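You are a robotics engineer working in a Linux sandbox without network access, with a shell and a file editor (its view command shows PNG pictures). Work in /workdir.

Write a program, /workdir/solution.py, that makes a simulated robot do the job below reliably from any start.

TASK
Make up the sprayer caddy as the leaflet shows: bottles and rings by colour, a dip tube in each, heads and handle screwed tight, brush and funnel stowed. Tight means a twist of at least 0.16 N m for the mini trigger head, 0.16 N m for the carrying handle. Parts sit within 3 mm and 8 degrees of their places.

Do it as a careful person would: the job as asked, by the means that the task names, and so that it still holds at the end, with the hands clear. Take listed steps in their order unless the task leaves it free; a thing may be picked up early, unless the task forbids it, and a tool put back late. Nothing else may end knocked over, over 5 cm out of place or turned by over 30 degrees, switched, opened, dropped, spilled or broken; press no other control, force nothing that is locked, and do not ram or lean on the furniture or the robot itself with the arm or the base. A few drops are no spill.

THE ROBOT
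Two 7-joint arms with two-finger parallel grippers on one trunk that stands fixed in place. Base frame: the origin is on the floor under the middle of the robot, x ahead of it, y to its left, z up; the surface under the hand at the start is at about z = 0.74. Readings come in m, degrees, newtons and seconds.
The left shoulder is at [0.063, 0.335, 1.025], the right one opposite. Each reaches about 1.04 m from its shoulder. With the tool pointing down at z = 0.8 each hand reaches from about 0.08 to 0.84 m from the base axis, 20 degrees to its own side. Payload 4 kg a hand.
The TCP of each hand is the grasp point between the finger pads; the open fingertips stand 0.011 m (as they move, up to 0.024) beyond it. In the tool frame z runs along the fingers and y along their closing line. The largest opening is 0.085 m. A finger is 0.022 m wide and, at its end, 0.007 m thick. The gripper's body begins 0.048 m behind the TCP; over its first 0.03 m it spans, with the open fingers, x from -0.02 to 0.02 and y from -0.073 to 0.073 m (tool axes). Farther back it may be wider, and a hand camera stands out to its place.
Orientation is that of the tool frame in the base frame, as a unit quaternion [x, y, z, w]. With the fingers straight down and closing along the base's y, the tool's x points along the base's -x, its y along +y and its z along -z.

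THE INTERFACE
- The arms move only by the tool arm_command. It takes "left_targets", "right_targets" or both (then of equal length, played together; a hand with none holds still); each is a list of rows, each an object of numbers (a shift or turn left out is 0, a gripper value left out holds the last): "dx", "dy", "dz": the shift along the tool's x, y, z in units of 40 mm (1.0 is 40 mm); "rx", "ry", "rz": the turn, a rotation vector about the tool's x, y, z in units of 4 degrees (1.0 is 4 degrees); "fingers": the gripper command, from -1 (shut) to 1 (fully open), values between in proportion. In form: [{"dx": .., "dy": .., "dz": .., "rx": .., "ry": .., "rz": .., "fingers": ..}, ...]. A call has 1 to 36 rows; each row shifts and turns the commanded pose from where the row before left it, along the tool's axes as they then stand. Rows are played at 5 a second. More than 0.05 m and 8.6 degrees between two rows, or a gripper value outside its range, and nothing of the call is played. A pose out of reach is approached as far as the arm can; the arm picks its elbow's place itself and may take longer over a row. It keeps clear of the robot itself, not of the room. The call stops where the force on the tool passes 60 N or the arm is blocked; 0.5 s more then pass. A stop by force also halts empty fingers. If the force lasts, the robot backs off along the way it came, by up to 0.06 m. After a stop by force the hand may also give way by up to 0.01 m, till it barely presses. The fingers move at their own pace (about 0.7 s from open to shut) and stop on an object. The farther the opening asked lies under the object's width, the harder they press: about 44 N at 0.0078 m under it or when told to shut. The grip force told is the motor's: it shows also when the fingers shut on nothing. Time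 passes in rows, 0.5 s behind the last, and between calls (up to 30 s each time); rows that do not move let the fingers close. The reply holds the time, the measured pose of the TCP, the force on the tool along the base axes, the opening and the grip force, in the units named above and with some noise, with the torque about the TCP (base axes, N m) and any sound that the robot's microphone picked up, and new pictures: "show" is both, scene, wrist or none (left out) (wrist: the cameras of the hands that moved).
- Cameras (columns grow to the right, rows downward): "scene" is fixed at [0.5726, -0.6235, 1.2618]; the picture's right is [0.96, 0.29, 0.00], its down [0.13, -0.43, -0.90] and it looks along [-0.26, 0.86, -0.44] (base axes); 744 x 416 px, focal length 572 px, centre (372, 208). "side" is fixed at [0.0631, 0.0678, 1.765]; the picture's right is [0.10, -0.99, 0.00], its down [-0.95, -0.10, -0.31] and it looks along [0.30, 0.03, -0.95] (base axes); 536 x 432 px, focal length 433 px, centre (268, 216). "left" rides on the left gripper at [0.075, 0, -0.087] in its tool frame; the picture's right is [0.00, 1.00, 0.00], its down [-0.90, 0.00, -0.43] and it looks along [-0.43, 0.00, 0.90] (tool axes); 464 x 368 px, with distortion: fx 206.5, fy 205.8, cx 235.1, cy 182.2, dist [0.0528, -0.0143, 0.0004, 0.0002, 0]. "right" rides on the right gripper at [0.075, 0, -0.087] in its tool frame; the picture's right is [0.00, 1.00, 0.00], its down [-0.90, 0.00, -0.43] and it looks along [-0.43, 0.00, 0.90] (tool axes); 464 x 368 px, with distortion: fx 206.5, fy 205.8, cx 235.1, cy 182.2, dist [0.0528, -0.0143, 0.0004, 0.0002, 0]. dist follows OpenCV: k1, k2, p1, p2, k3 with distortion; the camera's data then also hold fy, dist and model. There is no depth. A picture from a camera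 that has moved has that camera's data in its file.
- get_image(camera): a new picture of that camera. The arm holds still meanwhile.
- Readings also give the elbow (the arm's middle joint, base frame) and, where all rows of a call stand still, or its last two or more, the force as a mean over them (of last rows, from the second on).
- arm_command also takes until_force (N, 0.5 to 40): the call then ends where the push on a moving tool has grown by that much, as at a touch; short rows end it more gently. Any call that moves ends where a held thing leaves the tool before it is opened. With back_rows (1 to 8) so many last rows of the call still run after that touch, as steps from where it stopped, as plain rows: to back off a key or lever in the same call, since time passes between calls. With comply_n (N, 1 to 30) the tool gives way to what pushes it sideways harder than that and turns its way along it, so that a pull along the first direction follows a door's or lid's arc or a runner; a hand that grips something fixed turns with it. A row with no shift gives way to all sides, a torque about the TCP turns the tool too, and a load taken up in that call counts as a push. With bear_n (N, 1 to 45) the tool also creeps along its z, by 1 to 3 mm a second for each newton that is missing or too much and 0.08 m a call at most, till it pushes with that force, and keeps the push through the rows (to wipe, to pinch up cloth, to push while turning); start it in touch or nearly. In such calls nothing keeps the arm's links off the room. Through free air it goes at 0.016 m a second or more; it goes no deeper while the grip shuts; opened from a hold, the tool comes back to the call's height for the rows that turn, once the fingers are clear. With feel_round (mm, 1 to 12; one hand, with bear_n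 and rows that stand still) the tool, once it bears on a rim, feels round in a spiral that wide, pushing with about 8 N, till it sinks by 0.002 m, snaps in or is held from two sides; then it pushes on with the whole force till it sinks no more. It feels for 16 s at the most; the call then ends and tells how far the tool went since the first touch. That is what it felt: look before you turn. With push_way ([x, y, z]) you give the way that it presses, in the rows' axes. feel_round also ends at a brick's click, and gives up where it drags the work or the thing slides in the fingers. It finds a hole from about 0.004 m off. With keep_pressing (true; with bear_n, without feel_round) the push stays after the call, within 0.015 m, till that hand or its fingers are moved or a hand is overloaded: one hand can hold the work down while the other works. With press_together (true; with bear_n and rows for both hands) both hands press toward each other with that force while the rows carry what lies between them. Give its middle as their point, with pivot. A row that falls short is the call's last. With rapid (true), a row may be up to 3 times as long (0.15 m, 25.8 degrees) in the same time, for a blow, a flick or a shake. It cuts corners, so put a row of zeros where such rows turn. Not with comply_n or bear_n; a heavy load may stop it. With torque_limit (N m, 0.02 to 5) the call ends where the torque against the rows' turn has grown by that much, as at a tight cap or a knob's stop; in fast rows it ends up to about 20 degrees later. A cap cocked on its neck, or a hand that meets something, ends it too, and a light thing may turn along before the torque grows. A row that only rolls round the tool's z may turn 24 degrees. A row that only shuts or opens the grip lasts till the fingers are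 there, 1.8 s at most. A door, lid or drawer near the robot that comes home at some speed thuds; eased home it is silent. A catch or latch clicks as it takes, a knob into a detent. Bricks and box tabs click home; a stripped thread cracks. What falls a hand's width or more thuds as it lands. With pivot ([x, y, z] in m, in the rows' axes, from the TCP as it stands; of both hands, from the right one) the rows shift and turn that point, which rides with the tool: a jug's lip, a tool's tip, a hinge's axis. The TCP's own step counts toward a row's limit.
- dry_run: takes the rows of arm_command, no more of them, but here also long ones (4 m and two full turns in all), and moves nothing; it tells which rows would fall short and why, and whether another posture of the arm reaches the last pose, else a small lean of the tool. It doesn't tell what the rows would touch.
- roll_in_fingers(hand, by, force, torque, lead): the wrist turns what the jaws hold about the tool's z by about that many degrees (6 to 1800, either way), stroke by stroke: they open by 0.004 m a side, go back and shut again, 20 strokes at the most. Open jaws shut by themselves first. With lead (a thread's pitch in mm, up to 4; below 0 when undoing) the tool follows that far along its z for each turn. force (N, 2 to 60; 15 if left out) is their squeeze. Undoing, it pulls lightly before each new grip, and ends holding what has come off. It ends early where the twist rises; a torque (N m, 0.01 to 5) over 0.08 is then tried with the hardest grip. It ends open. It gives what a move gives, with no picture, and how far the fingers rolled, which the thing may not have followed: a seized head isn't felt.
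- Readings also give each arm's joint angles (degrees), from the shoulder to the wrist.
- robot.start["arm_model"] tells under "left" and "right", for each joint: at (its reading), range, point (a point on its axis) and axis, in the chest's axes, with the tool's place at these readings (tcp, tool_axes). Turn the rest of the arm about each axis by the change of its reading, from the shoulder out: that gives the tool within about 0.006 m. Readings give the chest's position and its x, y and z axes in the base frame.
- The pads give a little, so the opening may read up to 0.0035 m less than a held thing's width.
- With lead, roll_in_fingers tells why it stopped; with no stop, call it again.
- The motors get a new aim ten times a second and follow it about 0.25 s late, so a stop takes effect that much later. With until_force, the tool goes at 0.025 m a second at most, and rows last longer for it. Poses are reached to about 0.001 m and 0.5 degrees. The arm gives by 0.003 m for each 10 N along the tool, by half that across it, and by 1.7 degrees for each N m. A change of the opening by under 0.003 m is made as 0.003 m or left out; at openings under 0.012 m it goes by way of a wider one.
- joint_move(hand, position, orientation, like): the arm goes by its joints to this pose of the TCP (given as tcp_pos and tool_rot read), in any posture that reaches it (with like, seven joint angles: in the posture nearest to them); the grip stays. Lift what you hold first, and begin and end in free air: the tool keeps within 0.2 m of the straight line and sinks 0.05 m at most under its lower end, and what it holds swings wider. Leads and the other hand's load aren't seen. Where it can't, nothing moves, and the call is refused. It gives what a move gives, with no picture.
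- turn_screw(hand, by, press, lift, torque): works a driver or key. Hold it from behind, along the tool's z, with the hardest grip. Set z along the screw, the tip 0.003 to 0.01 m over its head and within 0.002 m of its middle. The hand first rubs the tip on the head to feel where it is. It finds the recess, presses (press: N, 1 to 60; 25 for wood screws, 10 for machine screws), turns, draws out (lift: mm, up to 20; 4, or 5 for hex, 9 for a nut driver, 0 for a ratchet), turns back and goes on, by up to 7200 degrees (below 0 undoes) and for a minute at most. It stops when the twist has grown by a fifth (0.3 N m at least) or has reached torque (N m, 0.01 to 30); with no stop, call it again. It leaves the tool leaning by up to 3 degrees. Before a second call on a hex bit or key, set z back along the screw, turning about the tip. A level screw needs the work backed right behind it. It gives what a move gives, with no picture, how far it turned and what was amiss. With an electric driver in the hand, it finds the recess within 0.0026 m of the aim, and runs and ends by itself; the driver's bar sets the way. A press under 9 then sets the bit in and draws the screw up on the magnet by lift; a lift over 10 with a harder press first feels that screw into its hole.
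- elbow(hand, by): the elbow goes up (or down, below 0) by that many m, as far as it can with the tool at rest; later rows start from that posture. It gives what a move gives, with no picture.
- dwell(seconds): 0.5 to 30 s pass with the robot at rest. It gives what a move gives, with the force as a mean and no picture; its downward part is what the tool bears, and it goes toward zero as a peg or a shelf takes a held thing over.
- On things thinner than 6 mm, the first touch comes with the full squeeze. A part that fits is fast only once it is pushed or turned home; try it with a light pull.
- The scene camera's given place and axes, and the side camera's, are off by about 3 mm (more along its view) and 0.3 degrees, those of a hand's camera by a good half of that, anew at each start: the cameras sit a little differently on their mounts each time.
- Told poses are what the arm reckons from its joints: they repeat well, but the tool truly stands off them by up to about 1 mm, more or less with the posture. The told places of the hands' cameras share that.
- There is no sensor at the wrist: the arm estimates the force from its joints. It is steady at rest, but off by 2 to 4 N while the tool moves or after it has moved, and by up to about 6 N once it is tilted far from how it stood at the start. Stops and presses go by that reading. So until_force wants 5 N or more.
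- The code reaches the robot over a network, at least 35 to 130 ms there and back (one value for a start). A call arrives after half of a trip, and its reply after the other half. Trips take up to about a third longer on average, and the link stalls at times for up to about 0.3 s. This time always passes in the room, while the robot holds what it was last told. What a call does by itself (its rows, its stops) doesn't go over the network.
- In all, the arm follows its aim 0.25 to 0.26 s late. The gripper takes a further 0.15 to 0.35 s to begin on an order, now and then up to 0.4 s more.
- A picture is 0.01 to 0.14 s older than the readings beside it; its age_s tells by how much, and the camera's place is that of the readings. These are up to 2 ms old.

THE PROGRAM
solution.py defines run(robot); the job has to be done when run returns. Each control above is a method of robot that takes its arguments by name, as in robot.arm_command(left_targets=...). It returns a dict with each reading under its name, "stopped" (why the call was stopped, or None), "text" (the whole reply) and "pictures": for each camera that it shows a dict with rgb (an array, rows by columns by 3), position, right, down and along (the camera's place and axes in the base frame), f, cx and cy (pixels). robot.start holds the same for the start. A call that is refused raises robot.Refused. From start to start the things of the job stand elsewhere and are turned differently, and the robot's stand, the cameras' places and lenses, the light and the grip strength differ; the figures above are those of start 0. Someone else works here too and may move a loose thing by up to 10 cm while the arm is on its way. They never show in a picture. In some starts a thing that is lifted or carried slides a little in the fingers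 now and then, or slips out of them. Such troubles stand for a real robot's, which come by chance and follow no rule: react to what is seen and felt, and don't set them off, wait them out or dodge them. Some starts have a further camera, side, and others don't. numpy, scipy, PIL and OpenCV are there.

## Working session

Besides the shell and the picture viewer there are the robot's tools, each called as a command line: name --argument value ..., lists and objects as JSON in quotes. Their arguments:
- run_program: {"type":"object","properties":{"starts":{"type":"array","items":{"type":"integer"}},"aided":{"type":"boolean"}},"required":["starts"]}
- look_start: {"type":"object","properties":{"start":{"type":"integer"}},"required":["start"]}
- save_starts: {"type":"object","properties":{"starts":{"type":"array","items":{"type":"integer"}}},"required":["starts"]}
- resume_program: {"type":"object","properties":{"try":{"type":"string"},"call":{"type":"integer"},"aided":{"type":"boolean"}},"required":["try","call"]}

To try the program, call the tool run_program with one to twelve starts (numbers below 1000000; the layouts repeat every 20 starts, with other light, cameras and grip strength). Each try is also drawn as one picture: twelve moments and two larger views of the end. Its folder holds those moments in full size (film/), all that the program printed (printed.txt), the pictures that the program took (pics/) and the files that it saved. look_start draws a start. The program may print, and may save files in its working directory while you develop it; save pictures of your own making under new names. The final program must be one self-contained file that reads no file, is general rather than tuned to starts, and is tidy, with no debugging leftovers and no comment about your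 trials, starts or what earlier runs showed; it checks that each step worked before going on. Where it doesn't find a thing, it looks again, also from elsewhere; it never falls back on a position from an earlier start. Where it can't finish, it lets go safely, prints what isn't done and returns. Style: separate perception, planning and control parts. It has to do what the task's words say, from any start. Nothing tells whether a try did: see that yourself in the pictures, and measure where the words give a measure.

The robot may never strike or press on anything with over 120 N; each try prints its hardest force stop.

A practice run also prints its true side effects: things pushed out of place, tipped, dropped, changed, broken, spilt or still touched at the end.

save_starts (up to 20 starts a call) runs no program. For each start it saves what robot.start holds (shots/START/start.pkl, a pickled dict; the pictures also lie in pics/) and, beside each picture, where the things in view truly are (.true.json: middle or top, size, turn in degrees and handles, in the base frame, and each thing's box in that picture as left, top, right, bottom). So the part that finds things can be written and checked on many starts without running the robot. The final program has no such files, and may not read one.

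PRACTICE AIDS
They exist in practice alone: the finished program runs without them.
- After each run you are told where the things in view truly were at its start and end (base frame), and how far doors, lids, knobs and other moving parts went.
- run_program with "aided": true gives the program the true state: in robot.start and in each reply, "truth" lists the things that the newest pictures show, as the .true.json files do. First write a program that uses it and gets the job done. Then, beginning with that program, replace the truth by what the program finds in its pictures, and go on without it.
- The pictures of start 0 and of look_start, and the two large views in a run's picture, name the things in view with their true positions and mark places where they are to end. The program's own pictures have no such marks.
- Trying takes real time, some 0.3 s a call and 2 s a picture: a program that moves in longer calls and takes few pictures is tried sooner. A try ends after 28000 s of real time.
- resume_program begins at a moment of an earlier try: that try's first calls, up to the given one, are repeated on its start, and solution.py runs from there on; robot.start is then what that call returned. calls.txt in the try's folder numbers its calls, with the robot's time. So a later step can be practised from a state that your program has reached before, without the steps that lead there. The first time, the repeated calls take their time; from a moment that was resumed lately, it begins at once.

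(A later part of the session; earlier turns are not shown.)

```bash
cd /workdir && cat src/f3_skills.py
```

```text
# ======================================================================================
# Control: taking, passing, fitting and tightening parts
# ======================================================================================

SQUEEZE = 0.008         # how far under a part's width the fingers are told to close
TOUCH = 7.0             # the push, in newtons, that counts as having arrived on something
HOLD_DOWN = 18.0        # the push that keeps the caddy from turning along with a tight thread
TIGHT = 0.35            # the twist, in N m, to which threads are tightened: what is asked, plus the readings' error
LAST_TURN = 65.0        # the last degrees of a thread, which are taken in small steps


class Moved(Exception):
    """Something is not where it was when the step was planned."""


def aligned(place, seat, turns):
    """The seat, spun about its axis as near to a part's present pose as the part's symmetry allows."""
    R = swing(place[:3, 2], seat[:3, 2]) @ place[:3, :3]
    if turns:
        R = turn(Z, wrap(heading(seat[:3, 0]) - heading(R[:, 0]), 360 / turns)) @ R
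    return pose(seat[:3, 3], R)


def tap_offsets(first_way, done, count):
    """Sideways shifts at which to try for a mouth: the aim itself, then on outward from where the last tries ended."""
    circles = ((0.8 * MM, 6), (1.55 * MM, 12), (2.3 * MM, 12))
    offsets = [radius * turn(Z, 360 * (k // 2) / n + 180 * (k % 2)) @ first_way for radius, n in circles for k in range(n)]
    first = done - done // count
    return [np.zeros(3)] + [offsets[(first + k) % len(offsets)] for k in range(count - 1)]


def is_tight(twists):
    """Whether the last twists, counted from that of free turning, show a tight thread in spite of their noise."""
    return sum(twists[-3:]) > 3 * TIGHT or sum(twists[-1:]) > TIGHT + 0.4


class Hands:
    """The skills. Each one checks its result and raises Trouble or Moved where it falls short."""

    def __init__(self, body, scene, pilot):
        self.body, self.scene, self.pilot = body, scene, pilot
        self.grasp = None       # with which the part is held
        self.hold = None
        self.doubts = 0         # how often that hold has given reason to take the part anew
        self.target = None      # the stop that a hand is working at
        self.misses = []        # the tool poses of those at which it has failed

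    def planner(self, part, least_room=1.5 * MM):
        return Planner(self.body.arms, self.scene.things, self.scene.bench,
                       {hand: self.body.joints(hand) for hand in HANDS}, part, least_room, self.misses)

    def held(self, part):
        """The grasp as it is now, after what the pictures showed."""
        return Grasp(invert(part.pose), self.grasp.width, self.grasp.cost, self.grasp.final)

    def review(self, views, focus, reach=0.05):
        gone = self.scene.review(views, focus, reach) if views else []
        if gone:
            raise Moved(", ".join(thing.name for thing in gone))

    def close_on(self, hand, grasp):
        self.body.grip(hand, grasp.width - SQUEEZE)
        return self.body.holds(hand) and -5 * MM < self.body.opening(hand) - grasp.width < 3 * MM

    def measure(self, part, view):
        if self.scene.measure_load(part, view, self.hold).support <= Hold.LEAST_SUPPORT:
            self.doubts += 1
            raise Trouble(f"the {part.name} is not in the hand as it should be")
        if part.kind in ("ring", "handle") and self.grasp.final and self.tipped(part):
            self.doubts += 2
            raise Trouble(f"the {part.name} has tipped in the fingers")

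    def tipped(self, part):
        return angle_between(self.grasp.tool[2, :3], part.pose[:3, 2]) > 8

    def grip_resting(self, part, stop, least_room):
        """Closes a hand on a resting part, and looks at it on the way."""
        hand, spin, self.target = stop.hand, invert(part.pose) @ stop.place, stop

        def follow_part():
            stop.place = part.pose @ spin
            if not self.planner(part, least_room - 1.2 * MM).complete(stop, stop.rise, [stop.way]):
                raise Moved(part.name)

        self.pilot.park(OTHER[hand])
        self.body.grip(hand, stop.opening)
        views = self.pilot.overlook(hand, stop.backed_off, stop.tool[:3, 3])
        self.review(views, part.centre)
        for _ in range(3):
            follow_part()
            self.pilot.travel(hand, stop.backed_off)
            views.append(self.pilot.look(hand))
            self.review(views, part.centre)
            if difference(part, stop.place, part.pose) < 4 * MM:
                break
        follow_part()
        if abs(self.body.opening(hand) - stop.opening) > 2 * MM:
            self.body.grip(hand, stop.opening)
        self.pilot.creep(hand, stop.backed_off)
        self.body.move(hand, stop.tool, step=0.005, until_force=TOUCH)
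        if gap(self.body.tool(hand), stop.tool) > 2.5 * MM or not self.close_on(hand, stop.grasp):
            self.let_go(hand, stop.opening)
            raise Trouble(f"the {hand} hand did not get hold of the {part.name}")
        self.grasp = stop.grasp

    def take(self, part, stop, least_room):
        hand = stop.hand
        self.grip_resting(part, stop, least_room)
        part.pose, part.hand = invert(self.body.tool(hand)) @ stop.place, hand
        part.pose[1, 3] = invert(stop.grasp.tool)[1, 3]
        self.hold, self.doubts = Hold(part.pose, SURE if stop.place[2, 2] > 0.9999 else UNSURE), 0
        self.pilot.creep(hand, stop.lifted, stop.clear)
        self.measure(part, self.pilot.look(hand))

    def let_go(self, hand, opening, distance=BACK_OFF):
        self.body.grip(hand, opening)
        self.pilot.creep(hand, advanced(self.body.tool(hand), -distance))

    def hand_over(self, part, meeting):
        giver, taker, grasp = part.hand, meeting.taker, meeting.grasp
        self.doubts += 1
        self.pilot.park(taker)
        self.pilot.travel(giver, meeting.place @ invert(part.pose))
        self.body.grip(taker, grasp.width + 0.014)
        tool = meeting.place @ grasp.tool
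        afar = self.pilot.look_from(taker, [tool @ pose([-aside, 0, -back]) for aside in (0.06, 0.03, 0) for back in (0.07, 0.09)])
        views = [afar] if afar else []
        self.pilot.travel(taker, advanced(tool, -BACK_OFF))
        sighting = self.scene.measure_offered(part, views + [self.pilot.look(taker)])
        self.pilot.check_load(giver)
        if not sighting.credible:
            raise Trouble(f"the {taker} hand does not see the {part.name} where it is held out")
        place = self.body.tool(giver) @ sighting.thing.pose
        tool = place @ grasp.tool
        self.pilot.creep(taker, advanced(tool, -BACK_OFF))
        self.pilot.creep(taker, tool)
        if not self.close_on(taker, grasp):
            self.let_go(taker, grasp.width + 0.014)
            raise Trouble(f"the {taker} hand did not get hold of the {part.name}")
        part.pose, part.hand = invert(grasp.tool), taker
        opening, self.grasp, self.hold, self.doubts = self.grasp.width + 0.014, grasp, Hold(part.pose, UNSURE), 0
        self.let_go(giver, opening, BACK_OFF + 0.02)
        self.pilot.park(giver)
        self.measure(part, self.pilot.look(taker))

    def set_down(self, part, stop):
        hand, self.target = stop.hand, stop
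        self.pilot.park(OTHER[hand])
        self.review(self.pilot.overlook(hand, stop.clear, stop.place[:3, 3]), stop.place[:3, 3])
        self.pilot.travel(hand, stop.clear)
        self.scene.measure_load(part, self.pilot.look(hand), self.hold)
        tool = stop.place @ invert(part.pose)
        self.pilot.creep(hand, shifted(tool, 8 * MM * Z))
        self.body.move(hand, shifted(tool, -5 * MM * Z), step=1.2 * MM, until_force=TOUCH)
        self.pilot.check_load(hand)
        part.pose, part.hand = stop.place, None
        self.let_go(hand, stop.opening)

    def put_away(self, part):
        """Leaves a held part on the table in a steady pose; failing that as it hangs, and failing that on what is under it."""
        self.doubts += 1
        hand, planner = part.hand, self.planner(part, 0.0)
        if self.doubts < 6:
            stop = cheapest(stop for stops in planner.set_downs([(hand, self.held(part))]) for stop in stops.values())
            if stop:
                return self.set_down(part, stop)
        tool = self.body.tool(hand)
        tool = shifted(tool, (TABLE - self.pilot.posture(hand).lowest(tool)) * Z)
        if self.doubts < 8:
            self.pilot.park(OTHER[hand])
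            self.pilot.reach_any(hand, [shifted(tool, (spot - carry(tool, part.centre)) * [1, 1, 0] + 0.03 * Z)
                                        for spot in planner.free_spots(10)])
        drop = self.body.tool(hand)[2, 3] - tool[2, 3] + 0.01
        self.body.move(hand, shifted(self.body.tool(hand), -drop * Z), step=3 * MM, until_force=TOUCH)
        self.release(part)
        return self.let_go(hand, min(WIDEST, self.body.opening(hand) + 0.02))

    def release(self, part):
        """Notes that a part has left the hand for a place that is still to be found."""
        part.pose, part.hand = self.body.tool(part.hand) @ part.pose, None
        self.scene.lose(part)

    def line_up(self, part, slot, stop):
        """Brings the part to just over its slot's mouth; returns the tool pose at which it will be in."""
        hand, mouth = stop.hand, self.scene.seat(slot)[:3, 3] + slot.fit.depth * Z
        self.pilot.park(OTHER[hand])
        views = self.pilot.overlook(hand, stop.clear, mouth)
        self.review(views, self.scene.one("caddy").centre, 0)

        def aim():
            seat = shifted(self.scene.aim(slot, views), slot.fit.slide * Z)
            stop.place = aligned(stop.place, seat, 4 * (slot.kind == "bottle"))
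            stop.grasp = self.held(part)

        aim()
        self.pilot.travel(hand, stop.clear)
        self.pilot.creep(hand, shifted(stop.lifted, 2 * MM * Z))
        for _ in range(3):
            views.append(self.pilot.look(hand))
            before = stop.tool
            self.review(views, self.scene.one("caddy").centre, 0)
            self.measure(part, views[-1])
            aim()
            if gap(before, stop.tool) < 2.5 * MM and turn_between(before, stop.tool) < 2:
                break
            self.pilot.creep(hand, stop.lifted)

    def press_in(self, part, slot, stop):
        """Lowers the part into its slot, tapping round the mouth where it does not go in at once; False if it never does."""
        hand, fit = stop.hand, slot.fit
        height = fit.depth - fit.slide + 3 * MM
        beyond = 0 if fit.slide else -8 * MM if fit.thread else -3 * MM
        for offset in tap_offsets(unit(stop.tool[:3, 0] * [1, 1, 0]), self.hold.taps, fit.taps):
            levels = [height]
            while levels[-1] > beyond:
                slow = levels[-1] > height - 8 * MM or levels[-1] < 9 * MM
                levels.append(max(beyond, levels[-1] - (1.3 * MM if slow else 4 * MM)))
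            poses = [shifted(stop.tool, offset + level * Z) for level in levels]
            self.body.move(hand, poses[0], until_force=GUARD)
            self.body.play(hand, poses, until_force=TOUCH)
            self.pilot.check_load(hand)
            height = self.body.tool(hand)[2, 3] - stop.tool[2, 3]
            if height < fit.slack:
                return height > -6 * MM
            self.hold.taps += 1
            height += 2 * MM
            self.body.move(hand, shifted(self.body.tool(hand), 2 * MM * Z))
        return slot.kind == "head" and self.has_caught(slot, hand)

    def has_caught(self, slot, hand):
        """Tries a head that may only stand on the rim with a short pull. If the bottle comes along, both are set back."""
        low = self.body.tool(hand)
        self.pilot.creep(hand, shifted(low, 0.02 * Z))
        caught = self.scene.has_risen(slot, self.pilot.look(hand), 0.02)
        if caught:
            self.body.move(hand, shifted(low, -5 * MM * Z), step=1.3 * MM, until_force=TOUCH)
        return caught

    def start_thread(self, slot, hand, axis_point):
        """Gives a head its first turn. It is safe to let go of if that draws it down, or if it stands a pull."""
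        height = self.body.tool(hand)[2, 3]
        self.wind(slot, hand, axis_point, self.free_turn(hand, axis_point, -1, 250), 7.5, bear_n=12, torque_limit=0.35)
        sunk = height - self.body.tool(hand)[2, 3]
        self.body.relax(hand)
        return sunk > 1.3 * MM or self.has_caught(slot, hand)

    def sits_square(self, part, stop):
        """Whether a part that has met its slot's rim has kept its pose in the fingers."""
        self.scene.measure_load(part, self.pilot.look(stop.hand), self.hold)
        self.doubts += self.tipped(part)
        return not self.tipped(part)

    def fit(self, part, slot, stop):
        hand, taps, self.target, slot.wound = stop.hand, self.hold.taps, stop, 0.0
        self.line_up(part, slot, stop)
        is_in = self.press_in(part, slot, stop)
        axis_point = carry(self.body.tool(hand), part.pose[:3, 3])
        if is_in and slot.kind == "head":
            is_in = self.start_thread(slot, hand, axis_point)
        elif is_in and slot.kind == "ring" and self.hold.taps > taps:
            is_in = self.sits_square(part, stop)
        if not is_in:
            self.doubts += 1
            lifted = pose(stop.lifted[:3, 3], self.body.aims[hand][:3, :3])
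            self.pilot.creep(hand, lifted, shifted(lifted, stop.way))
            raise Trouble(f"the {slot.name} does not go in")
        self.scene.put_in(slot, part, self.body.tool(hand) @ part.pose, slot.wound)
        self.finish(slot, stop, axis_point)

    def finish(self, slot, stop, axis_point):
        """Tightens the part if it has a thread, lets go of it and sees whether it sits as it should."""
        hand = stop.hand
        try:
            if slot.fit.thread:
                self.tighten(slot, hand, axis_point)
            slot.done = True
        finally:
            self.body.relax(hand)
            self.let_go(hand, stop.opening)
        views = [self.pilot.look(hand)]
        self.review(views, self.scene.one("caddy").centre, 0)
        if not self.scene.inspect(slot, views):
            self.make_sure_of(slot)

    def make_sure_of(self, slot):
        """Looks at the slot's part from several sides, and gives it up for lost if it is not where it belongs."""
        views = self.pilot.scan_round(slot.part.centre, max(0.95, slot.part.centre[2] + 0.12))
        self.review(views, self.scene.one("caddy").centre, 0)
        if not self.scene.inspect(slot, views):
            self.scene.vacate(slot)
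            raise Trouble(f"the {slot.name} does not sit as it should")

    def retighten(self, slot):
        """Takes hold of a part that has been left loose on its thread, and goes on."""
        part = slot.part
        self.make_sure_of(slot)
        planner = self.planner(part)
        nodes, rise = [node for node in planner.nodes if node[1].final], slot.fit.depth + slot.fit.thread + HOVER
        stop = cheapest(planner.stops(nodes, [part.pose], rise).values())
        if not stop:
            raise Trouble(f"no way to get hold of the {slot.name}")
        self.grip_resting(part, stop, 1.5 * MM)
        self.finish(slot, stop, stop.place[:3, 3])

    def free_turn(self, hand, axis_point, way, most):
        """How far the hand can turn about an upright axis: anticlockwise from above (way 1) or clockwise (way -1)."""
        arm, space, tool = self.body.arms[hand], self.pilot.space(hand), self.body.tool(hand)
        q, free = self.body.joints(hand), 0
        while free < most:
            postures = arm.follow(q, [turned(tool, Z, way * (free + more), axis_point) for more in (5, 10)])
            if (postures is None or arm.margin(postures[-1]) < min(0, arm.margin(q))
                    or space.elbow_room(postures[-1:])[0] < min(0.012, space.elbow_room(q[None])[0])):
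                break
            q, free = postures[-1], free + 10
        return min(free, most)

    def wind(self, slot, hand, axis_point, degrees, step, **options):
        """Turns the hand clockwise along the slot's thread."""
        aim, before = self.body.aims[hand], heading(self.body.tool(hand)[:3, 0])
        angles = np.linspace(0, degrees, 1 + int(np.ceil(degrees / step)))[1:]
        poses = [shifted(turned(aim, Z, -angle, axis_point), -slot.fit.thread * angle / slot.fit.winding * Z) for angle in angles]
        self.body.play(hand, poses, still=2, **options)
        angle = (before - heading(self.body.tool(hand)[:3, 0]) + 10) % 360 - 10
        slot.wound += angle
        slot.spin -= angle

    def regrip(self, hand, axis_point):
        """Opens wide, stands upright, goes back by half a turn if there is room for that, and grips again."""
        tool = self.body.tool(hand)
        tool = pose([*axis_point[:2], tool[2, 3]], swing(tool[:3, 2], -Z) @ tool[:3, :3])
        self.body.relax(hand)
        self.body.grip(hand, WIDEST)
        self.body.move(hand, tool)
        if self.free_turn(hand, axis_point, 1, 180) == 180:
            if not self.body.play(hand, [turned(tool, Z, angle, axis_point) for angle in np.linspace(0, 180, 25)[1:]]):
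                raise Trouble(f"the {hand} hand met something while it turned back")
        elif self.free_turn(hand, axis_point, -1, 40) < 40:
            raise Trouble(f"the {hand} hand has no room to turn")
        if not self.close_on(hand, self.grasp):
            raise Trouble(f"the {hand} hand lost its grip")

    def tighten(self, slot, hand, axis_point):
        """Screws the slot's part down until the twist stays well over that of its free turning.

        It runs down in long strokes. The last of the way goes in small steps, while the hand holds the caddy down.
        A twist that comes before the thread's end counts only if it also pries the fingers open.
        """
        self.body.rest(hand)
        idle, twists, width, wary_until = [0.0, self.body.twist(hand)], [], self.body.opening(hand), 0.0
        pried_open = False
        while not (is_tight(twists) and (pried_open or slot.to_go < LAST_TURN)):
            free = self.free_turn(hand, axis_point, -1, 250)
            if slot.to_go < -800:
                raise Trouble(f"the {slot.name} does not get tight")
            if free < 20:
                self.regrip(hand, axis_point)
                twists, width = [], self.body.opening(hand)
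            elif slot.to_go > LAST_TURN and slot.wound >= wary_until:
                stroke = min(free, slot.to_go - LAST_TURN + 5, 250 if slot.wound else 40)
                self.wind(slot, hand, axis_point, stroke, 7.5, bear_n=12, torque_limit=0.35)
                if self.body.readings["stopped"]:
                    wary_until = slot.wound + 60
                else:
                    idle, twists, width = idle + [self.body.twist(hand)], [], self.body.opening(hand)
            else:
                if self.body.push(hand) < HOLD_DOWN - 7:
                    self.body.play(hand, [], still=4, bear_n=HOLD_DOWN)
                near = sum(twists[-1:]) > TIGHT / 2 or -50 < wrap(slot.to_go) < 15
                self.wind(slot, hand, axis_point, 4 if near else 10, 4, bear_n=HOLD_DOWN)
                pried_open = self.body.opening(hand) > width + 0.15 * MM
                twists.append(self.body.twist(hand) - np.median(idle[-5:]) + 0.1 * pried_open)
```

```bash
cd /workdir && cat src/c1_vision.py src/c2_find.py
```

```text
# ======================================================================================
# Perception: pictures
# ======================================================================================

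TABLE = 0.74


def ramp(values, start, end):
    return np.clip((values - start) / (end - start), 0, 1)


def sample(image, pixels):
    """Bilinear values of an image at (..., 2) pixel positions."""
    flat = pixels.reshape(-1, 2).astype(np.float32)
    padded = np.vstack([flat, np.zeros((-len(flat) % 256, 2), np.float32)]).reshape(-1, 256, 2)
    values = cv2.remap(image, padded, None, cv2.INTER_LINEAR, borderMode=cv2.BORDER_REPLICATE)
    return values.reshape(-1, *image.shape[2:])[:len(flat)].reshape(pixels.shape[:-1] + image.shape[2:])


class View:
    """A picture with its camera's pose and the state of both hands when it was taken."""

    # Tones with a hue: middle and half width of the hue in degrees, and the saturation from which they count.
    HUES = dict(red=(2, 10, 0.35), orange=(21, 9, 0.70), wood=(29, 10, 0.33), yellow=(49, 9, 0.40),
                green=(126, 28, 0.20), teal=(178, 20, 0.30), blue=(221, 18, 0.30))

    def __init__(self, picture, mount_error, hand, tools, openings, table_colour=None):
        self.rgb = picture["rgb"]
        self.size = np.array(self.rgb.shape[1::-1])
        axes = orthonormal(np.array([picture["right"], picture["down"], picture["along"]]).T)
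        self.pose = pose(picture["position"], axes) @ mount_error
        self.focal = np.array([picture["f"], picture.get("fy", picture["f"])])
        self.middle = np.array([picture["cx"], picture["cy"]]) - 0.5
        self.distortion = np.array(picture.get("dist", np.zeros(5)), float)
        self.hand, self.tools, self.openings = hand, dict(tools), dict(openings)
        self.table_colour = self._measure_table(table_colour)
        self._tones = {}

    @property
    def eye(self):
        return self.pose[:3, 3]

    def project(self, points):
        """Pixel positions and depths of points given in the base frame."""
        local = (points - self.eye) @ self.pose[:3, :3]
        depth = local[..., 2]
        xy = local[..., :2] / np.maximum(depth, 0.01)[..., None]
        r2 = np.minimum(np.sum(xy * xy, axis=-1, keepdims=True), 2.5)
        k1, k2, p1, p2 = self.distortion[:4]
        xy = xy * (1 + r2 * (k1 + k2 * r2) + 2 * (xy @ [[p2], [p1]])) + r2 * [p2, p1]
        return xy * self.focal + self.middle, depth

    def covers(self, pixels, depth, border=2):
        return (depth > 0.02) & np.all((pixels > border) & (pixels < self.size - 1 - border), axis=-1)

    def placed(self, thing):
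        """The thing's pose in the base frame at the time of the picture."""
        return self.tools[thing.hand] @ thing.pose if thing.hand else thing.pose

    def shift(self, thing, moved):
        """How far the picture of a thing moves with it, in pixels."""
        A, B = self.placed(thing), self.placed(moved)
        if not KINDS[thing.kind].turns:
            B = pose(B[:3, 3], swing(A[:3, 2], B[:3, 2]) @ A[:3, :3])
        before, after = (self.project(carry(T, thing.shape.probes))[0] for T in (A, B))
        return np.sqrt(np.mean(np.sum((after - before) ** 2, axis=1)))

    @cached_property
    def grippers(self):
        return [Thing("gripper", hand_shape(round(self.openings[hand], 3), hand != self.hand), np.eye(4), hand=hand)
                for hand in self.tools]

    def hidden(self, points, things, slack=0.35 * MM):
        """Which points lie behind one of the things."""
        hidden = np.zeros(len(points), bool)
        for thing in things:
            back = invert(self.placed(thing))
            eye, local = carry(back, self.eye), carry(back, points)
            rays = local - eye
            share = np.clip(rays @ (thing.shape.centre - eye) / np.sum(rays * rays, axis=1), 0, 1)
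            near = np.linalg.norm(eye + share[:, None] * rays - thing.shape.centre, axis=1) < thing.shape.radius
            near &= ~hidden
            if near.any():
                hidden[near] = thing.shape.hides(eye, local[near], slack)
        return hidden

    def silhouette(self, things, tones=None, grow=2):
        """The pixels that the things cover; with tones, only their solids of these tones."""
        mask = np.zeros(self.rgb.shape[:2], np.uint8)
        for thing in things:
            for solid in thing.shape.faces:
                if tones is None or solid.tone in tones:
                    pixels, depth = self.project(carry(self.placed(thing), solid.corners))
                    if depth.min() > 0.012:
                        cv2.fillConvexPoly(mask, cv2.convexHull(np.round(pixels).astype(np.int32)), 1)
        return cv2.dilate(mask, np.ones((2 * grow + 1,) * 2, np.uint8)) > 0

    @cached_property
    def masked(self):
        return self.silhouette(self.grippers, grow=3)

    def _measure_table(self, before):
        """The colour of the bare table, which is the white balance of this picture."""
        points = box(np.arange(0.3, 0.72, 0.006), np.arange(-0.25, 0.47, 0.006), [TABLE])
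        pixels, depth = self.project(points)
        pixels = pixels[self.covers(pixels, depth)].astype(int)
        pixels = pixels[~self.masked[pixels[:, 1], pixels[:, 0]]]
        colours = np.log(self.rgb[pixels[:, 1], pixels[:, 0]] + 4.0)
        colours = colours[np.ptp(colours, axis=1) < 0.5]
        if len(colours) < 300:
            return before if before is not None else np.median(self.rgb, axis=(0, 1))
        colour = np.median(colours, axis=0) if before is None else np.log(before + 4.0)
        for _ in range(3):
            offsets = colours - colour
            alike = offsets[(np.ptp(offsets, axis=1) < 0.09) & (np.abs(offsets.mean(axis=1)) < 0.45)]
            if len(alike) > 150:
                colour = colour + np.median(alike, axis=0)
        return np.exp(colour) - 4.0

    def _hue_saturation_value(self):
        return cv2.split(cv2.cvtColor((self.rgb / self.table_colour).astype(np.float32), cv2.COLOR_RGB2HSV))

    def _table_level(self, saturation, value):
        """The brightness of the table round each pixel, shadows and all."""
        small = value[2::4, 2::4]
        plain = (saturation[2::4, 2::4] < 0.12) & (small > 0.7) & (small < 1.55) & ~self.masked[2::4, 2::4]
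        level = np.full_like(small, 2.0)
        for _ in range(4):
            weight = (plain & (small < 1.18 * level)).astype(np.float32)
            total, count = (cv2.GaussianBlur(layer, (0, 0), 6) for layer in (small * weight, weight))
            level = (total + 0.02) / (count + 0.02)
        return cv2.resize(level, tuple(self.size))

    def tone(self, name):
        """How well each pixel fits a tone, from 0 to 255."""
        if name not in self._tones:
            hue, saturation, value = self._hue_saturation_value()
            if name in self.HUES:
                middle, width, least = self.HUES[name]
                fit = (ramp(np.abs(wrap(hue - middle)), width + 4, width - 3)
                       * ramp(saturation, least - 0.1, least + 0.08) * ramp(value, 0.12, 0.25))
                if name == "wood":
                    fit *= ramp(saturation, 0.9, 0.78)
                fit = cv2.morphologyEx(fit.astype(np.float32), cv2.MORPH_CLOSE, np.ones((3, 3), np.uint8))
            elif name == "milky":
                fit = (0.55 * self.tone("pale") + 0.45 * self.tone("white")) / 255
            elif name == "pale":
                fit = ramp(value, 0.5, 0.8) * ramp(saturation, 0.35, 0.2)
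            elif name == "print":
                paper = cv2.morphologyEx(cv2.blur(value, (3, 3)), cv2.MORPH_CLOSE, np.ones((61, 61), np.uint8))
                fit = ramp(cv2.blur(value, (5, 5)) / np.maximum(paper, 0.8), 0.85, 0.65)
            elif name == "white":
                fit = ramp(value / self._table_level(saturation, value), 1.03, 1.25) * ramp(saturation, 0.3, 0.18)
            else:
                fit = ramp(value, *((0.55, 0.38) if name == "black" else (0.7, 0.3))) * ramp(saturation * value, 0.2, 0.12)
            self._tones[name] = (255 * fit).astype(np.uint8)
        return self._tones[name]


# ======================================================================================
# Perception: fitting the edges of models to pictures
# ======================================================================================

def visible_edges(view, thing, others, step=2.5):
    """Points along the thing's visible edges: place, pixel, outward normal in the picture, depth and tone."""
    T = view.placed(thing)
    edges, owners, sharp = thing.shape.edges
    to_eye = unit(carry(invert(T), view.eye) - edges[:, 0])
    facing = np.einsum("nkj,nj->nk", edges[:, 2:], to_eye)
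    outline = facing[:, 0] * facing[:, 1] < 0
    keep = outline | (sharp & (facing.min(axis=1) > 0.1))
    edges, owners, outline, facing = edges[keep], owners[keep], outline[keep], facing[keep]
    starts, ends = carry(T, edges[:, 0]), carry(T, edges[:, 1])
    lengths = np.linalg.norm(view.project(ends)[0] - view.project(starts)[0], axis=1).clip(0, 400)
    limits = np.r_[0, np.cumsum(lengths)]
    step = max(step, limits[-1] / 600)
    marks = np.arange(step / 2, limits[-1], step)
    index = np.searchsorted(limits, marks) - 1
    along = (ends - starts)[index]
    points = starts[index] + along * ((marks - limits[index]) / lengths[index])[:, None]
    pixels, depth = view.project(points)
    normals = unit(view.project(points + 0.2 * MM * unit(along))[0] - pixels) @ [[0, 1], [-1, 0]]
    outward = np.sum(edges[:, 2:] * np.abs(facing[:, ::-1, None]), axis=1)[index] @ T[:3, :3].T
    normals *= np.sign(np.sum((view.project(points + 0.2 * MM * unit(outward))[0] - pixels) * normals, axis=1) + 1e-9)[:, None]
    keep = view.covers(pixels, depth, 4)
    keep[keep] = ~view.hidden(points[keep], [thing])
    keep[keep] = ~view.hidden(points[keep], [other for other in others if other is not thing])
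    if thing.kind != "fingers":
        keep[keep] = ~view.hidden(points[keep], view.grippers, slack=-1 * MM)
    else:
        local = carry(invert(T), points)
        keep &= (local[:, 2] > thing.shape.low[2] + 0.1 * MM) | (local[:, 0] > thing.shape.high[0] - 0.1 * MM)
    if not thing.hand:
        keep &= points[:, 2] > TABLE - 3 * MM
    shaded = ("white", "milky") if thing.hand else ()
    tones = np.array([None if face.tone in shaded else face.tone for face in thing.shape.faces], object)[owners]
    is_mark = owners >= len(thing.shape.solids)
    tones[~outline & ~is_mark] = None
    return points[keep], pixels[keep], normals[keep], depth[keep], tones[index][keep]


def edge_candidates(view, pixels, normals, tones, reach):
    """Offsets along the normals, in pixels, where the picture has an edge, and how much each one counts."""
    offsets = np.arange(-reach - 1.5, reach + 1.6, 0.5)
    line = pixels[:, None] + offsets[:, None] * normals[:, None]
    beside = (normals @ [[0, 1], [-1, 0]])[:, None]
    image = view.rgb.astype(np.float32)
    profile = sum(sample(image, line + k * beside) for k in (-1, 0, 1)) / 3
    contrast = np.linalg.norm(profile[:, 3:] - profile[:, :-3], axis=2)
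    before, peak, after = contrast[:, :-2], contrast[:, 1:-1], contrast[:, 2:]
    places = (offsets[:-3] + 0.75)[1:-1] + 0.25 * np.clip((after - before) / np.maximum(2 * peak - before - after, 1e-6), -1, 1)
    relative = peak / (profile.mean(axis=2)[:, 2:-3] + 40)
    weights = np.where((peak > before) & (peak >= after), ramp(relative, 0.025, 0.16), 0)
    neighbours = cv2.dilate(peak.astype(np.float32), np.ones((1, 11), np.uint8))
    weights *= ramp(peak / np.maximum(neighbours, 1e-6), 0.15, 0.6)
    best = np.argsort(-weights, axis=1)[:, :5]
    places, weights = np.take_along_axis(places, best, 1), np.take_along_axis(weights, best, 1)
    drop = np.zeros_like(weights)
    for tone in set(tones) - {None}:
        rows = tones == tone
        spots = pixels[rows, None] + places[rows, :, None] * normals[rows, None]
        inside, outside = (sample(view.tone(tone), spots + k * normals[rows, None]) / 255 for k in (-1.7, 1.7))
        drop[rows] = inside - outside
    return places, weights * np.interp(drop, [-0.5, 0, 0.5], [0.15, 0.45, 1.0])


@dataclass(eq=False)
class Unknown:
    """A thing whose pose is sought, with the spread (mm and degrees, along its frame's parent axes) it may have."""
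    thing: Thing
    shift: tuple
    tilt: tuple
    pivot: np.ndarray = None
    support: float = 0.0      # share of its visible edges that the pictures bear out
    seen: int = 0             # number of visible edge points


def nudge(T, change, pivot):
    R = Rotation.from_rotvec(change[3:]).as_matrix()
    return pose(pivot + R @ (T[:3, 3] - pivot) + change[:3], R @ T[:3, :3])


def fit_edges(unknowns, views, others=(), blurs=(3.0, 2.0, 1.3, 0.9, 0.7)):
    """Moves the unknowns' things so that their edges meet the pictures' edges, from coarse to fine."""
    things = [unknown.thing for unknown in unknowns]
    others = things + [other for other in others if other not in things]
    spreads = [np.r_[np.broadcast_to(u.shift, 3) * MM, np.radians(np.broadcast_to(u.tilt, 3))] for u in unknowns]
    prior = np.concatenate(spreads) ** -2.0
    moved = np.zeros(len(prior))
    pivots = [u.thing.centre if u.pivot is None else np.array(u.pivot, float) for u in unknowns]
    for blur in blurs:
        blocks = []
        for (k, unknown), view in itertools.product(enumerate(unknowns), views):
            thing = unknown.thing
            points, pixels, normals, depth, tones = visible_edges(view, thing, others)
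            if not len(points):
                continue
            rays = (pixels - view.middle) / view.focal
            pull = np.c_[normals, -np.sum(normals * rays, axis=1)] @ view.pose[:3, :3].T * (view.focal[0] / depth)[:, None]
            parent = view.tools[thing.hand] if thing.hand else np.eye(4)
            J = np.zeros((len(points), len(prior)))
            J[:, 6 * k:6 * k + 3] = pull @ parent[:3, :3]
            J[:, 6 * k + 3:6 * k + 6] = np.cross(points - carry(parent, pivots[k]), pull) @ parent[:3, :3]
            blocks.append((unknown, J, *edge_candidates(view, pixels, normals, tones, np.ceil(2.5 * blur))))
        if not blocks:
            break
        J, places, weights = (np.vstack([block[i] for block in blocks]) for i in (1, 2, 3))
        change = np.zeros(len(prior))
        for _ in range(6):
            odds = weights * np.exp(-0.5 * ((places - (J @ change)[:, None]) / blur) ** 2)
            total = odds.sum(axis=1)
            target = np.sum(odds * places, axis=1) / np.maximum(total, 1e-9)
            weighted = J.T * total / (total + 0.12) / (0.5 + 0.6 * blur) ** 2
            change = np.linalg.solve(weighted @ J + np.diag(prior), weighted @ target - prior * moved)
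        moved += change
        for k, thing in enumerate(things):
            thing.pose = nudge(thing.pose, change[6 * k:6 * k + 6], pivots[k])
            pivots[k] = pivots[k] + change[6 * k:6 * k + 3]
< truncated lines 279-283 >
... max(unknown.seen, 1)


# ======================================================================================
# Perception: finding things
# ======================================================================================

def table_profile(views, xs, ys):
    """Each view's log colours on a grid over the table top; NaN where the view does not show it."""
    points = box(xs, ys, [TABLE])
    grids = []
    for view in views:
        pixels, depth = view.project(points)
        colours = np.log(sample(cv2.GaussianBlur(view.rgb.astype(np.float32), (0, 0), 0.8), pixels) + 12)
        colours[~view.covers(pixels, depth) | (sample(view.masked.astype(np.float32), pixels) > 0)] = np.nan
        grids.append(colours.reshape(len(xs), len(ys), 3))
    return np.array(grids)


def typical(samples):
    """For each row, the median of its valid samples, or 0 where there are too few."""
    return np.array([np.median(row[np.isfinite(row)]) if np.isfinite(row).sum() > 25 else 0.0 for row in samples])


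def mount_error(views):
    """How a hand's camera sits off its told place, from where its pictures show the hand's own fingers."""
    first = views[0]
    fingers = Thing("fingers", pads_shape(first.openings[first.hand]), np.eye(4), hand=first.hand)
    fit_edges([Unknown(fingers, 2.0, 0.02, pivot=CAMERA[:3, 3])], views, blurs=(4, 3, 2, 1.3, 0.9, 0.7))
    camera = invert(first.tools[first.hand]) @ first.pose
    return invert(camera) @ invert(fingers.pose) @ camera


def find_wall(views):
    """The y of the wall on the left, from the dark line at its foot; None if no such line shows."""
    ys = np.arange(0.36, 0.76, 0.002)
    grids = table_profile(views, np.arange(0.3, 0.85, 0.005), ys).mean(axis=3)
    valleys = np.minimum(grids[..., 16:], grids[..., :-16]) - grids[..., 8:-8]
    depths = typical(valleys.reshape(-1, len(ys) - 16).T)
    return ys[np.argmax(depths) + 8] if depths.max() > 0.025 else None


def find_edge(views):
    """The x of the table's near edge, from the change of colour there; None if no clear change shows."""
    xs = np.arange(0.212, 0.42, 0.002)
    grids = table_profile(views, xs, np.arange(-0.25, 0.42, 0.005))
    changes = np.linalg.norm(grids[:, 4:] - grids[:, :-4], axis=3)
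    changes = typical(changes.swapaxes(0, 1).reshape(len(xs) - 4, -1))
    return xs[np.argmax(changes) + 2] if changes.max() > 0.25 else None


class Evidence:
    """What some views say for or against each tone, leaving out what known things account for."""

    def __init__(self, views, known):
        self.views, self.known = list(views), list(known)
        self._maps = {}

    def only(self, views):
        part = Evidence(views, self.known)
        part._maps = self._maps
        return part

    def map(self, view, tone):
        """From -1 (not that tone) to 1 for each pixel; 0 where the pixel tells nothing."""
        if (view, tone) not in self._maps:
            values = view.tone(tone).astype(np.float32) / 255
            values = values * 1.6 - 0.6 if tone == "white" else values * 2 - 1
            alike = {"black", "dark"} if tone in ("black", "dark") else None if tone == "print" else {tone}
            backdrops = [thing for thing in self.known if thing.kind == "leaflet"]
            explained = view.silhouette(self.known, alike) | view.silhouette(backdrops)
            if tone == "orange":
                values[view.silhouette(self.known, {"wood"}) & (values < 0.9)] = -0.5
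            values[explained] = np.minimum(values[explained], 0)
            values[view.masked] = 0
            self._maps[view, tone] = values
        return self._maps[view, tone]

    def layer(self, tone, height, xs, ys):
        """The views' mean evidence for a tone on a level grid."""
        points = box(xs, ys, [height])
        total, count = np.zeros(len(points), np.float32), np.zeros(len(points), np.float32)
        for view in self.views:
            pixels, depth = view.project(points)
            values = sample(self.map(view, tone), pixels) * view.covers(pixels, depth)
            total += values
            count += values != 0
        return ((total - 0.5) / (count + 0.5)).reshape(len(xs), len(ys))

    def match(self, thing, poses):
        """For each pose, how well the thing's tones meet the pictures (-1 to 1), and how much of it was seen."""
        skin = thing.shape.skin
        total, seen = np.zeros((2, len(skin), len(poses)))
        for view in self.views:
            placed = view.tools[thing.hand] @ poses if thing.hand else poses
            R, t = placed[:, :3, :3], placed[:, :3, 3]
            sight = np.argmax((np.einsum("nji,nj->ni", R, view.eye - t) - thing.shape.centre) @ Shape.SIGHTS.T, axis=1)
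            for k, (tone, (points, areas)) in enumerate(skin.items()):
                world = points @ R.transpose(0, 2, 1) + t[:, None]
                pixels, depth = view.project(world)
                share = areas[sight] * view.covers(pixels, depth)
                if not share.any():
                    continue
                if len(poses) == 1:
                    share[0] *= ~view.hidden(world[0], self.known)
                values = sample(self.map(view, tone), pixels)
                total[k] += np.sum(share * np.where(share > 0, values, np.maximum(values, 0)), axis=1)
                seen[k] += np.sum(np.maximum(share, 0) * np.where(values == 0, 0.3, 1), axis=1)
        return all_of(total / (seen + 0.2)) - 0.1 / (seen.mean(axis=0) + 0.2), seen.mean(axis=0)


def all_of(scores):
    """Joins the scores of several tones so that none of them may be missing."""
    return 0.6 * np.mean(scores, axis=0) + 0.4 * np.min(scores, axis=0)


def resting_poses(thing, floor, askew):
    """Poses in which the thing rests on a floor or, if askew, leans at any angle, with its centre over the origin."""
    shape, turns, ups = thing.shape, KINDS[thing.kind].turns, KINDS[thing.kind].ups
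    if askew:
        ups = spread_directions(20) if turns else [turn(Y, angle) @ Z for angle in range(0, 181, 20)]
    poses = []
    for up in ups:
        period = 360 if abs(up[2]) < 0.999 else 360 / turns if turns else 1
        step = np.clip(np.degrees(0.008 / shape.radius) * (1.7 if thing.kind == "head" or askew else 1), 3, 30)
        for yaw in np.arange(0, period, step):
            R = turn(Z, yaw) @ swing(up, Z)
            poses.append(pose([*-(R @ shape.centre)[:2], floor - (shape.corners @ R[2]).min()], R))
    return np.array(poses)


def propose(evidence, thing, poses, area, count):
    """Slides each pose over the area and returns the placings that the evidence favours most."""
    cell = np.clip(thing.shape.radius / 20, 4 * MM, 10 * MM)
    rim = int(1.1 * thing.shape.radius / cell) + 3
    xs, ys = (np.arange(low - rim * cell, high + rim * cell, cell) for low, high in area.T)
    rows, columns = len(xs) - 2 * rim, len(ys) - 2 * rim
    layers, found = {}, []
    for T in poses:
        from_above = Shape.SIGHTS @ T[2, :3] > 0.75
        votes = np.zeros((len(thing.shape.skin), rows, columns), np.float32)
        for k, (tone, (points, areas)) in enumerate(thing.shape.skin.items()):
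            weights = areas[from_above].mean(axis=0)
            count_here = 10 + 50 // len(votes)
            marks = (np.arange(count_here) + 0.5) * np.abs(weights).sum() / count_here
            chosen = np.searchsorted(np.cumsum(np.abs(weights)), marks)
            for point, inside in zip(carry(T, points[chosen]), weights[chosen] > 0):
                level = round(max(point[2], TABLE) / (2 * cell))
                if (tone, level) not in layers:
                    layer = evidence.layer(tone, level * 2 * cell, xs, ys)
                    layers[tone, level] = {True: layer, False: -np.maximum(layer, 0)}
                i, j = np.round(point[:2] / cell).astype(int) + rim
                votes[k] += layers[tone, level][inside][i:i + rows, j:j + columns]
            votes[k] /= max(1, np.sum(weights[chosen] > 0))
        votes = all_of(votes)
        peaks = np.argwhere((votes == cv2.dilate(votes, np.ones((7, 7), np.uint8))) & (votes > -0.9))
        for i, j in peaks[np.argsort(-votes[tuple(peaks.T)])[:8]]:
            found.append((votes[i, j], shifted(T, [xs[i + rim], ys[j + rim], 0])))
    found.sort(key=lambda entry: -entry[0])
    return np.array([T for _, T in found[:count]]).reshape(-1, 4, 4)


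def difference(thing, A, B):
    """How far the thing's surface moves, at most, between two poses; turns that cannot be seen do not count."""
    turns, shape = KINDS[thing.kind].turns, thing.shape
    if not turns:
        ends = np.array([[0, 0, shape.low[2]], [0, 0, shape.high[2]]])
        return np.linalg.norm(carry(A, ends) - carry(B, ends), axis=1).max()
    corners = box(*np.c_[shape.low, shape.high])
    return min(np.linalg.norm(carry(A, corners) - carry(B @ pose(rotation=turn(Z, 360 * k / turns)), corners), axis=1).max()
               for k in range(turns))


def distinct(thing, poses, apart, count):
    """The first poses that differ from all those before them."""
    kept = []
    for T in poses:
        if all(difference(thing, T, other) > apart for other in kept):
            kept.append(T)
            if len(kept) == count:
                break
    return np.array(kept).reshape(-1, 4, 4)


def jitter(thing, poses, shift, tilt, random):
    """The poses, each moved at random and turned about the thing's centre."""
    spins = Rotation.from_rotvec(np.radians(tilt) * random.normal(size=(len(poses), 3))).as_matrix()
    centres = poses[:, :3, :3] @ thing.shape.centre + poses[:, :3, 3]
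    moved = poses.copy()
    moved[:, :3, :3] = spins @ poses[:, :3, :3]
    moved[:, :3, 3] = centres - moved[:, :3, :3] @ thing.shape.centre + np.multiply(shift, MM) * random.normal(size=centres.shape)
    return moved


def climb(evidence, thing, poses, shift, tilt, rounds=6, tries=14):
    """Improves each pose's match by ever smaller random steps; the best come first."""
    random = np.random.default_rng(1)
    for scale in np.geomspace(1, 0.25, rounds):
        trials = jitter(thing, np.repeat(poses, tries, axis=0), scale * np.array(shift), scale * np.array(tilt), random)
        trials[::tries] = poses
        scores = evidence.match(thing, trials)[0]
        if not thing.hand:
            lowest = (trials[:, 2, :3] @ thing.shape.corners.T).min(axis=1) + trials[:, 2, 3]
            scores -= 40 * np.maximum(TABLE - 1 * MM - lowest, 0)
        scores = scores.reshape(-1, tries)
        poses = trials.reshape(-1, tries, 4, 4)[np.arange(len(poses)), scores.argmax(axis=1)]
    return poses[np.argsort(-scores.max(axis=1))]


@dataclass
class Sighting:
    thing: Thing
    match: float = -1.0     # of its tones
    support: float = 0.0    # of its edges
    edges: int = 0          # how many points on its edges the views should show
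    in_sight: bool = False  # whether they show enough of its place to tell

    @property
    def quality(self):
        return 0.4 * self.match + 0.6 * self.support

    @property
    def weight(self):
        """How much of the pictures it explains."""
        return (self.support - 0.35) * self.edges

    @property
    def credible(self):
        if not self.thing.hand and self.thing.lowest < TABLE - 12 * MM:
            return False
        return self.support >= (0.3 if self.thing.kind == "leaflet" else np.interp(self.match, [-0.25, 0.15], [0.52, 0.41]))


def examine(evidence, thing, shift, tilt, pivot=None, blurs=(3.0, 2.0, 1.3, 0.9, 0.7)):
    """Fits the thing's edges from where it is thought to be, and judges the result."""
    unknown = Unknown(thing, shift, tilt, pivot)
    fit_edges([unknown], evidence.views, evidence.known, blurs=blurs)
    match, seen = evidence.match(thing, thing.pose[None])
    return Sighting(thing, match[0], unknown.support * min(1, unknown.seen / 30), unknown.seen,
                    unknown.seen >= 30 and seen[0] > 0.3)


def stands(thing):
    return thing.pose[2, 2] > 0.9999


def freedom(thing):
    """How far (mm) and about which axes (degrees) a resting thing may differ from a rough pose."""
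    spread = min(12, np.degrees(0.005 / thing.shape.radius))
    if stands(thing):
        return (3, 3, 0.7), (0.01, 0.01, spread)
    return (3, 3, 3), (spread if thing.kind in ("head", "funnel") else spread / 2,) * 3


def polish(evidence, sighting, shift, tilt, tries=3):
    """Starts the fit anew from nearby poses, in case it stuck short of the best one."""
    random = np.random.default_rng(2)
    rolls = (0, 18, -18) if sighting.thing.kind == "head" else (0,)
    for k in range(len(rolls) + tries):
        thing = sighting.thing
        if k < len(rolls):
            T = thing.pose @ pose(rotation=turn(Z, rolls[k]))
        else:
            T = jitter(thing, thing.pose[None], shift, tilt, random)[0]
        sighting = max(sighting, examine(evidence, thing.at(T, thing.hand), shift, tilt), key=lambda option: option.quality)
    return sighting


def is_vacant(thing, poses, known):
    """For each pose, whether no known thing is there already."""
    centres = poses[:, :3, :3] @ thing.shape.centre + poses[:, :3, 3]
    vacant = np.ones(len(poses), bool)
    for other in known if len(poses) else ():
        if not other.hand:
            vacant &= other.shape.distance(carry(invert(other.pose), centres)) > -2 * MM
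            vacant &= (other.kind != thing.kind) | (np.linalg.norm(centres - other.centre, axis=1) > 15 * MM)
    return vacant


def search(views, known, thing, area, floors, guesses=(), askew=False):
    """The best sighting of a thing that rests on one of the floors in the area, or at one of the guessed poses."""
    kind, evidence = thing.kind, Evidence(views, known)
    count = 2 if askew or kind in ("leaflet", "rack", "board") else 1

    def around(T):
        return evidence.only(view for view in views if view.covers(*view.project(carry(T, thing.shape.centre)), border=-60))

    poses = np.vstack([resting_poses(thing, floor, askew) for floor in floors])
    if kind == "leaflet":
        poses = poses[poses[:, 0, 0] > 0.85]
    poses = propose(evidence, thing, poses, area, 600 * count)
    many = dict(head=6, funnel=2).get(kind, 1)
    poses = poses[is_vacant(thing, poses, known)]
    poses = poses[np.argsort(-evidence.match(thing, poses)[0])] if len(poses) else poses
    poses = distinct(thing, poses[:200 * count], max(15 * MM, 0.2 * thing.shape.radius), 5 * many * count)
    poses = [climb(around(T), thing, T[None], *freedom(thing.at(T)))[0] for T in poses]
    poses.sort(key=lambda T: -around(T).match(thing, np.array([T, T]))[0][0])
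    sightings = [examine(around(T), thing.at(T), *freedom(thing.at(T))) for T in poses[:(2 + many) * count] + list(guesses)]
    best = max(sightings, key=lambda sighting: (sighting.credible, sighting.quality), default=Sighting(thing))
    if best.in_sight:
        best = polish(around(best.thing.pose), best, *freedom(best.thing), tries=4 * (many > 1) * (1 + (best.support < 0.62)))
    return best
```

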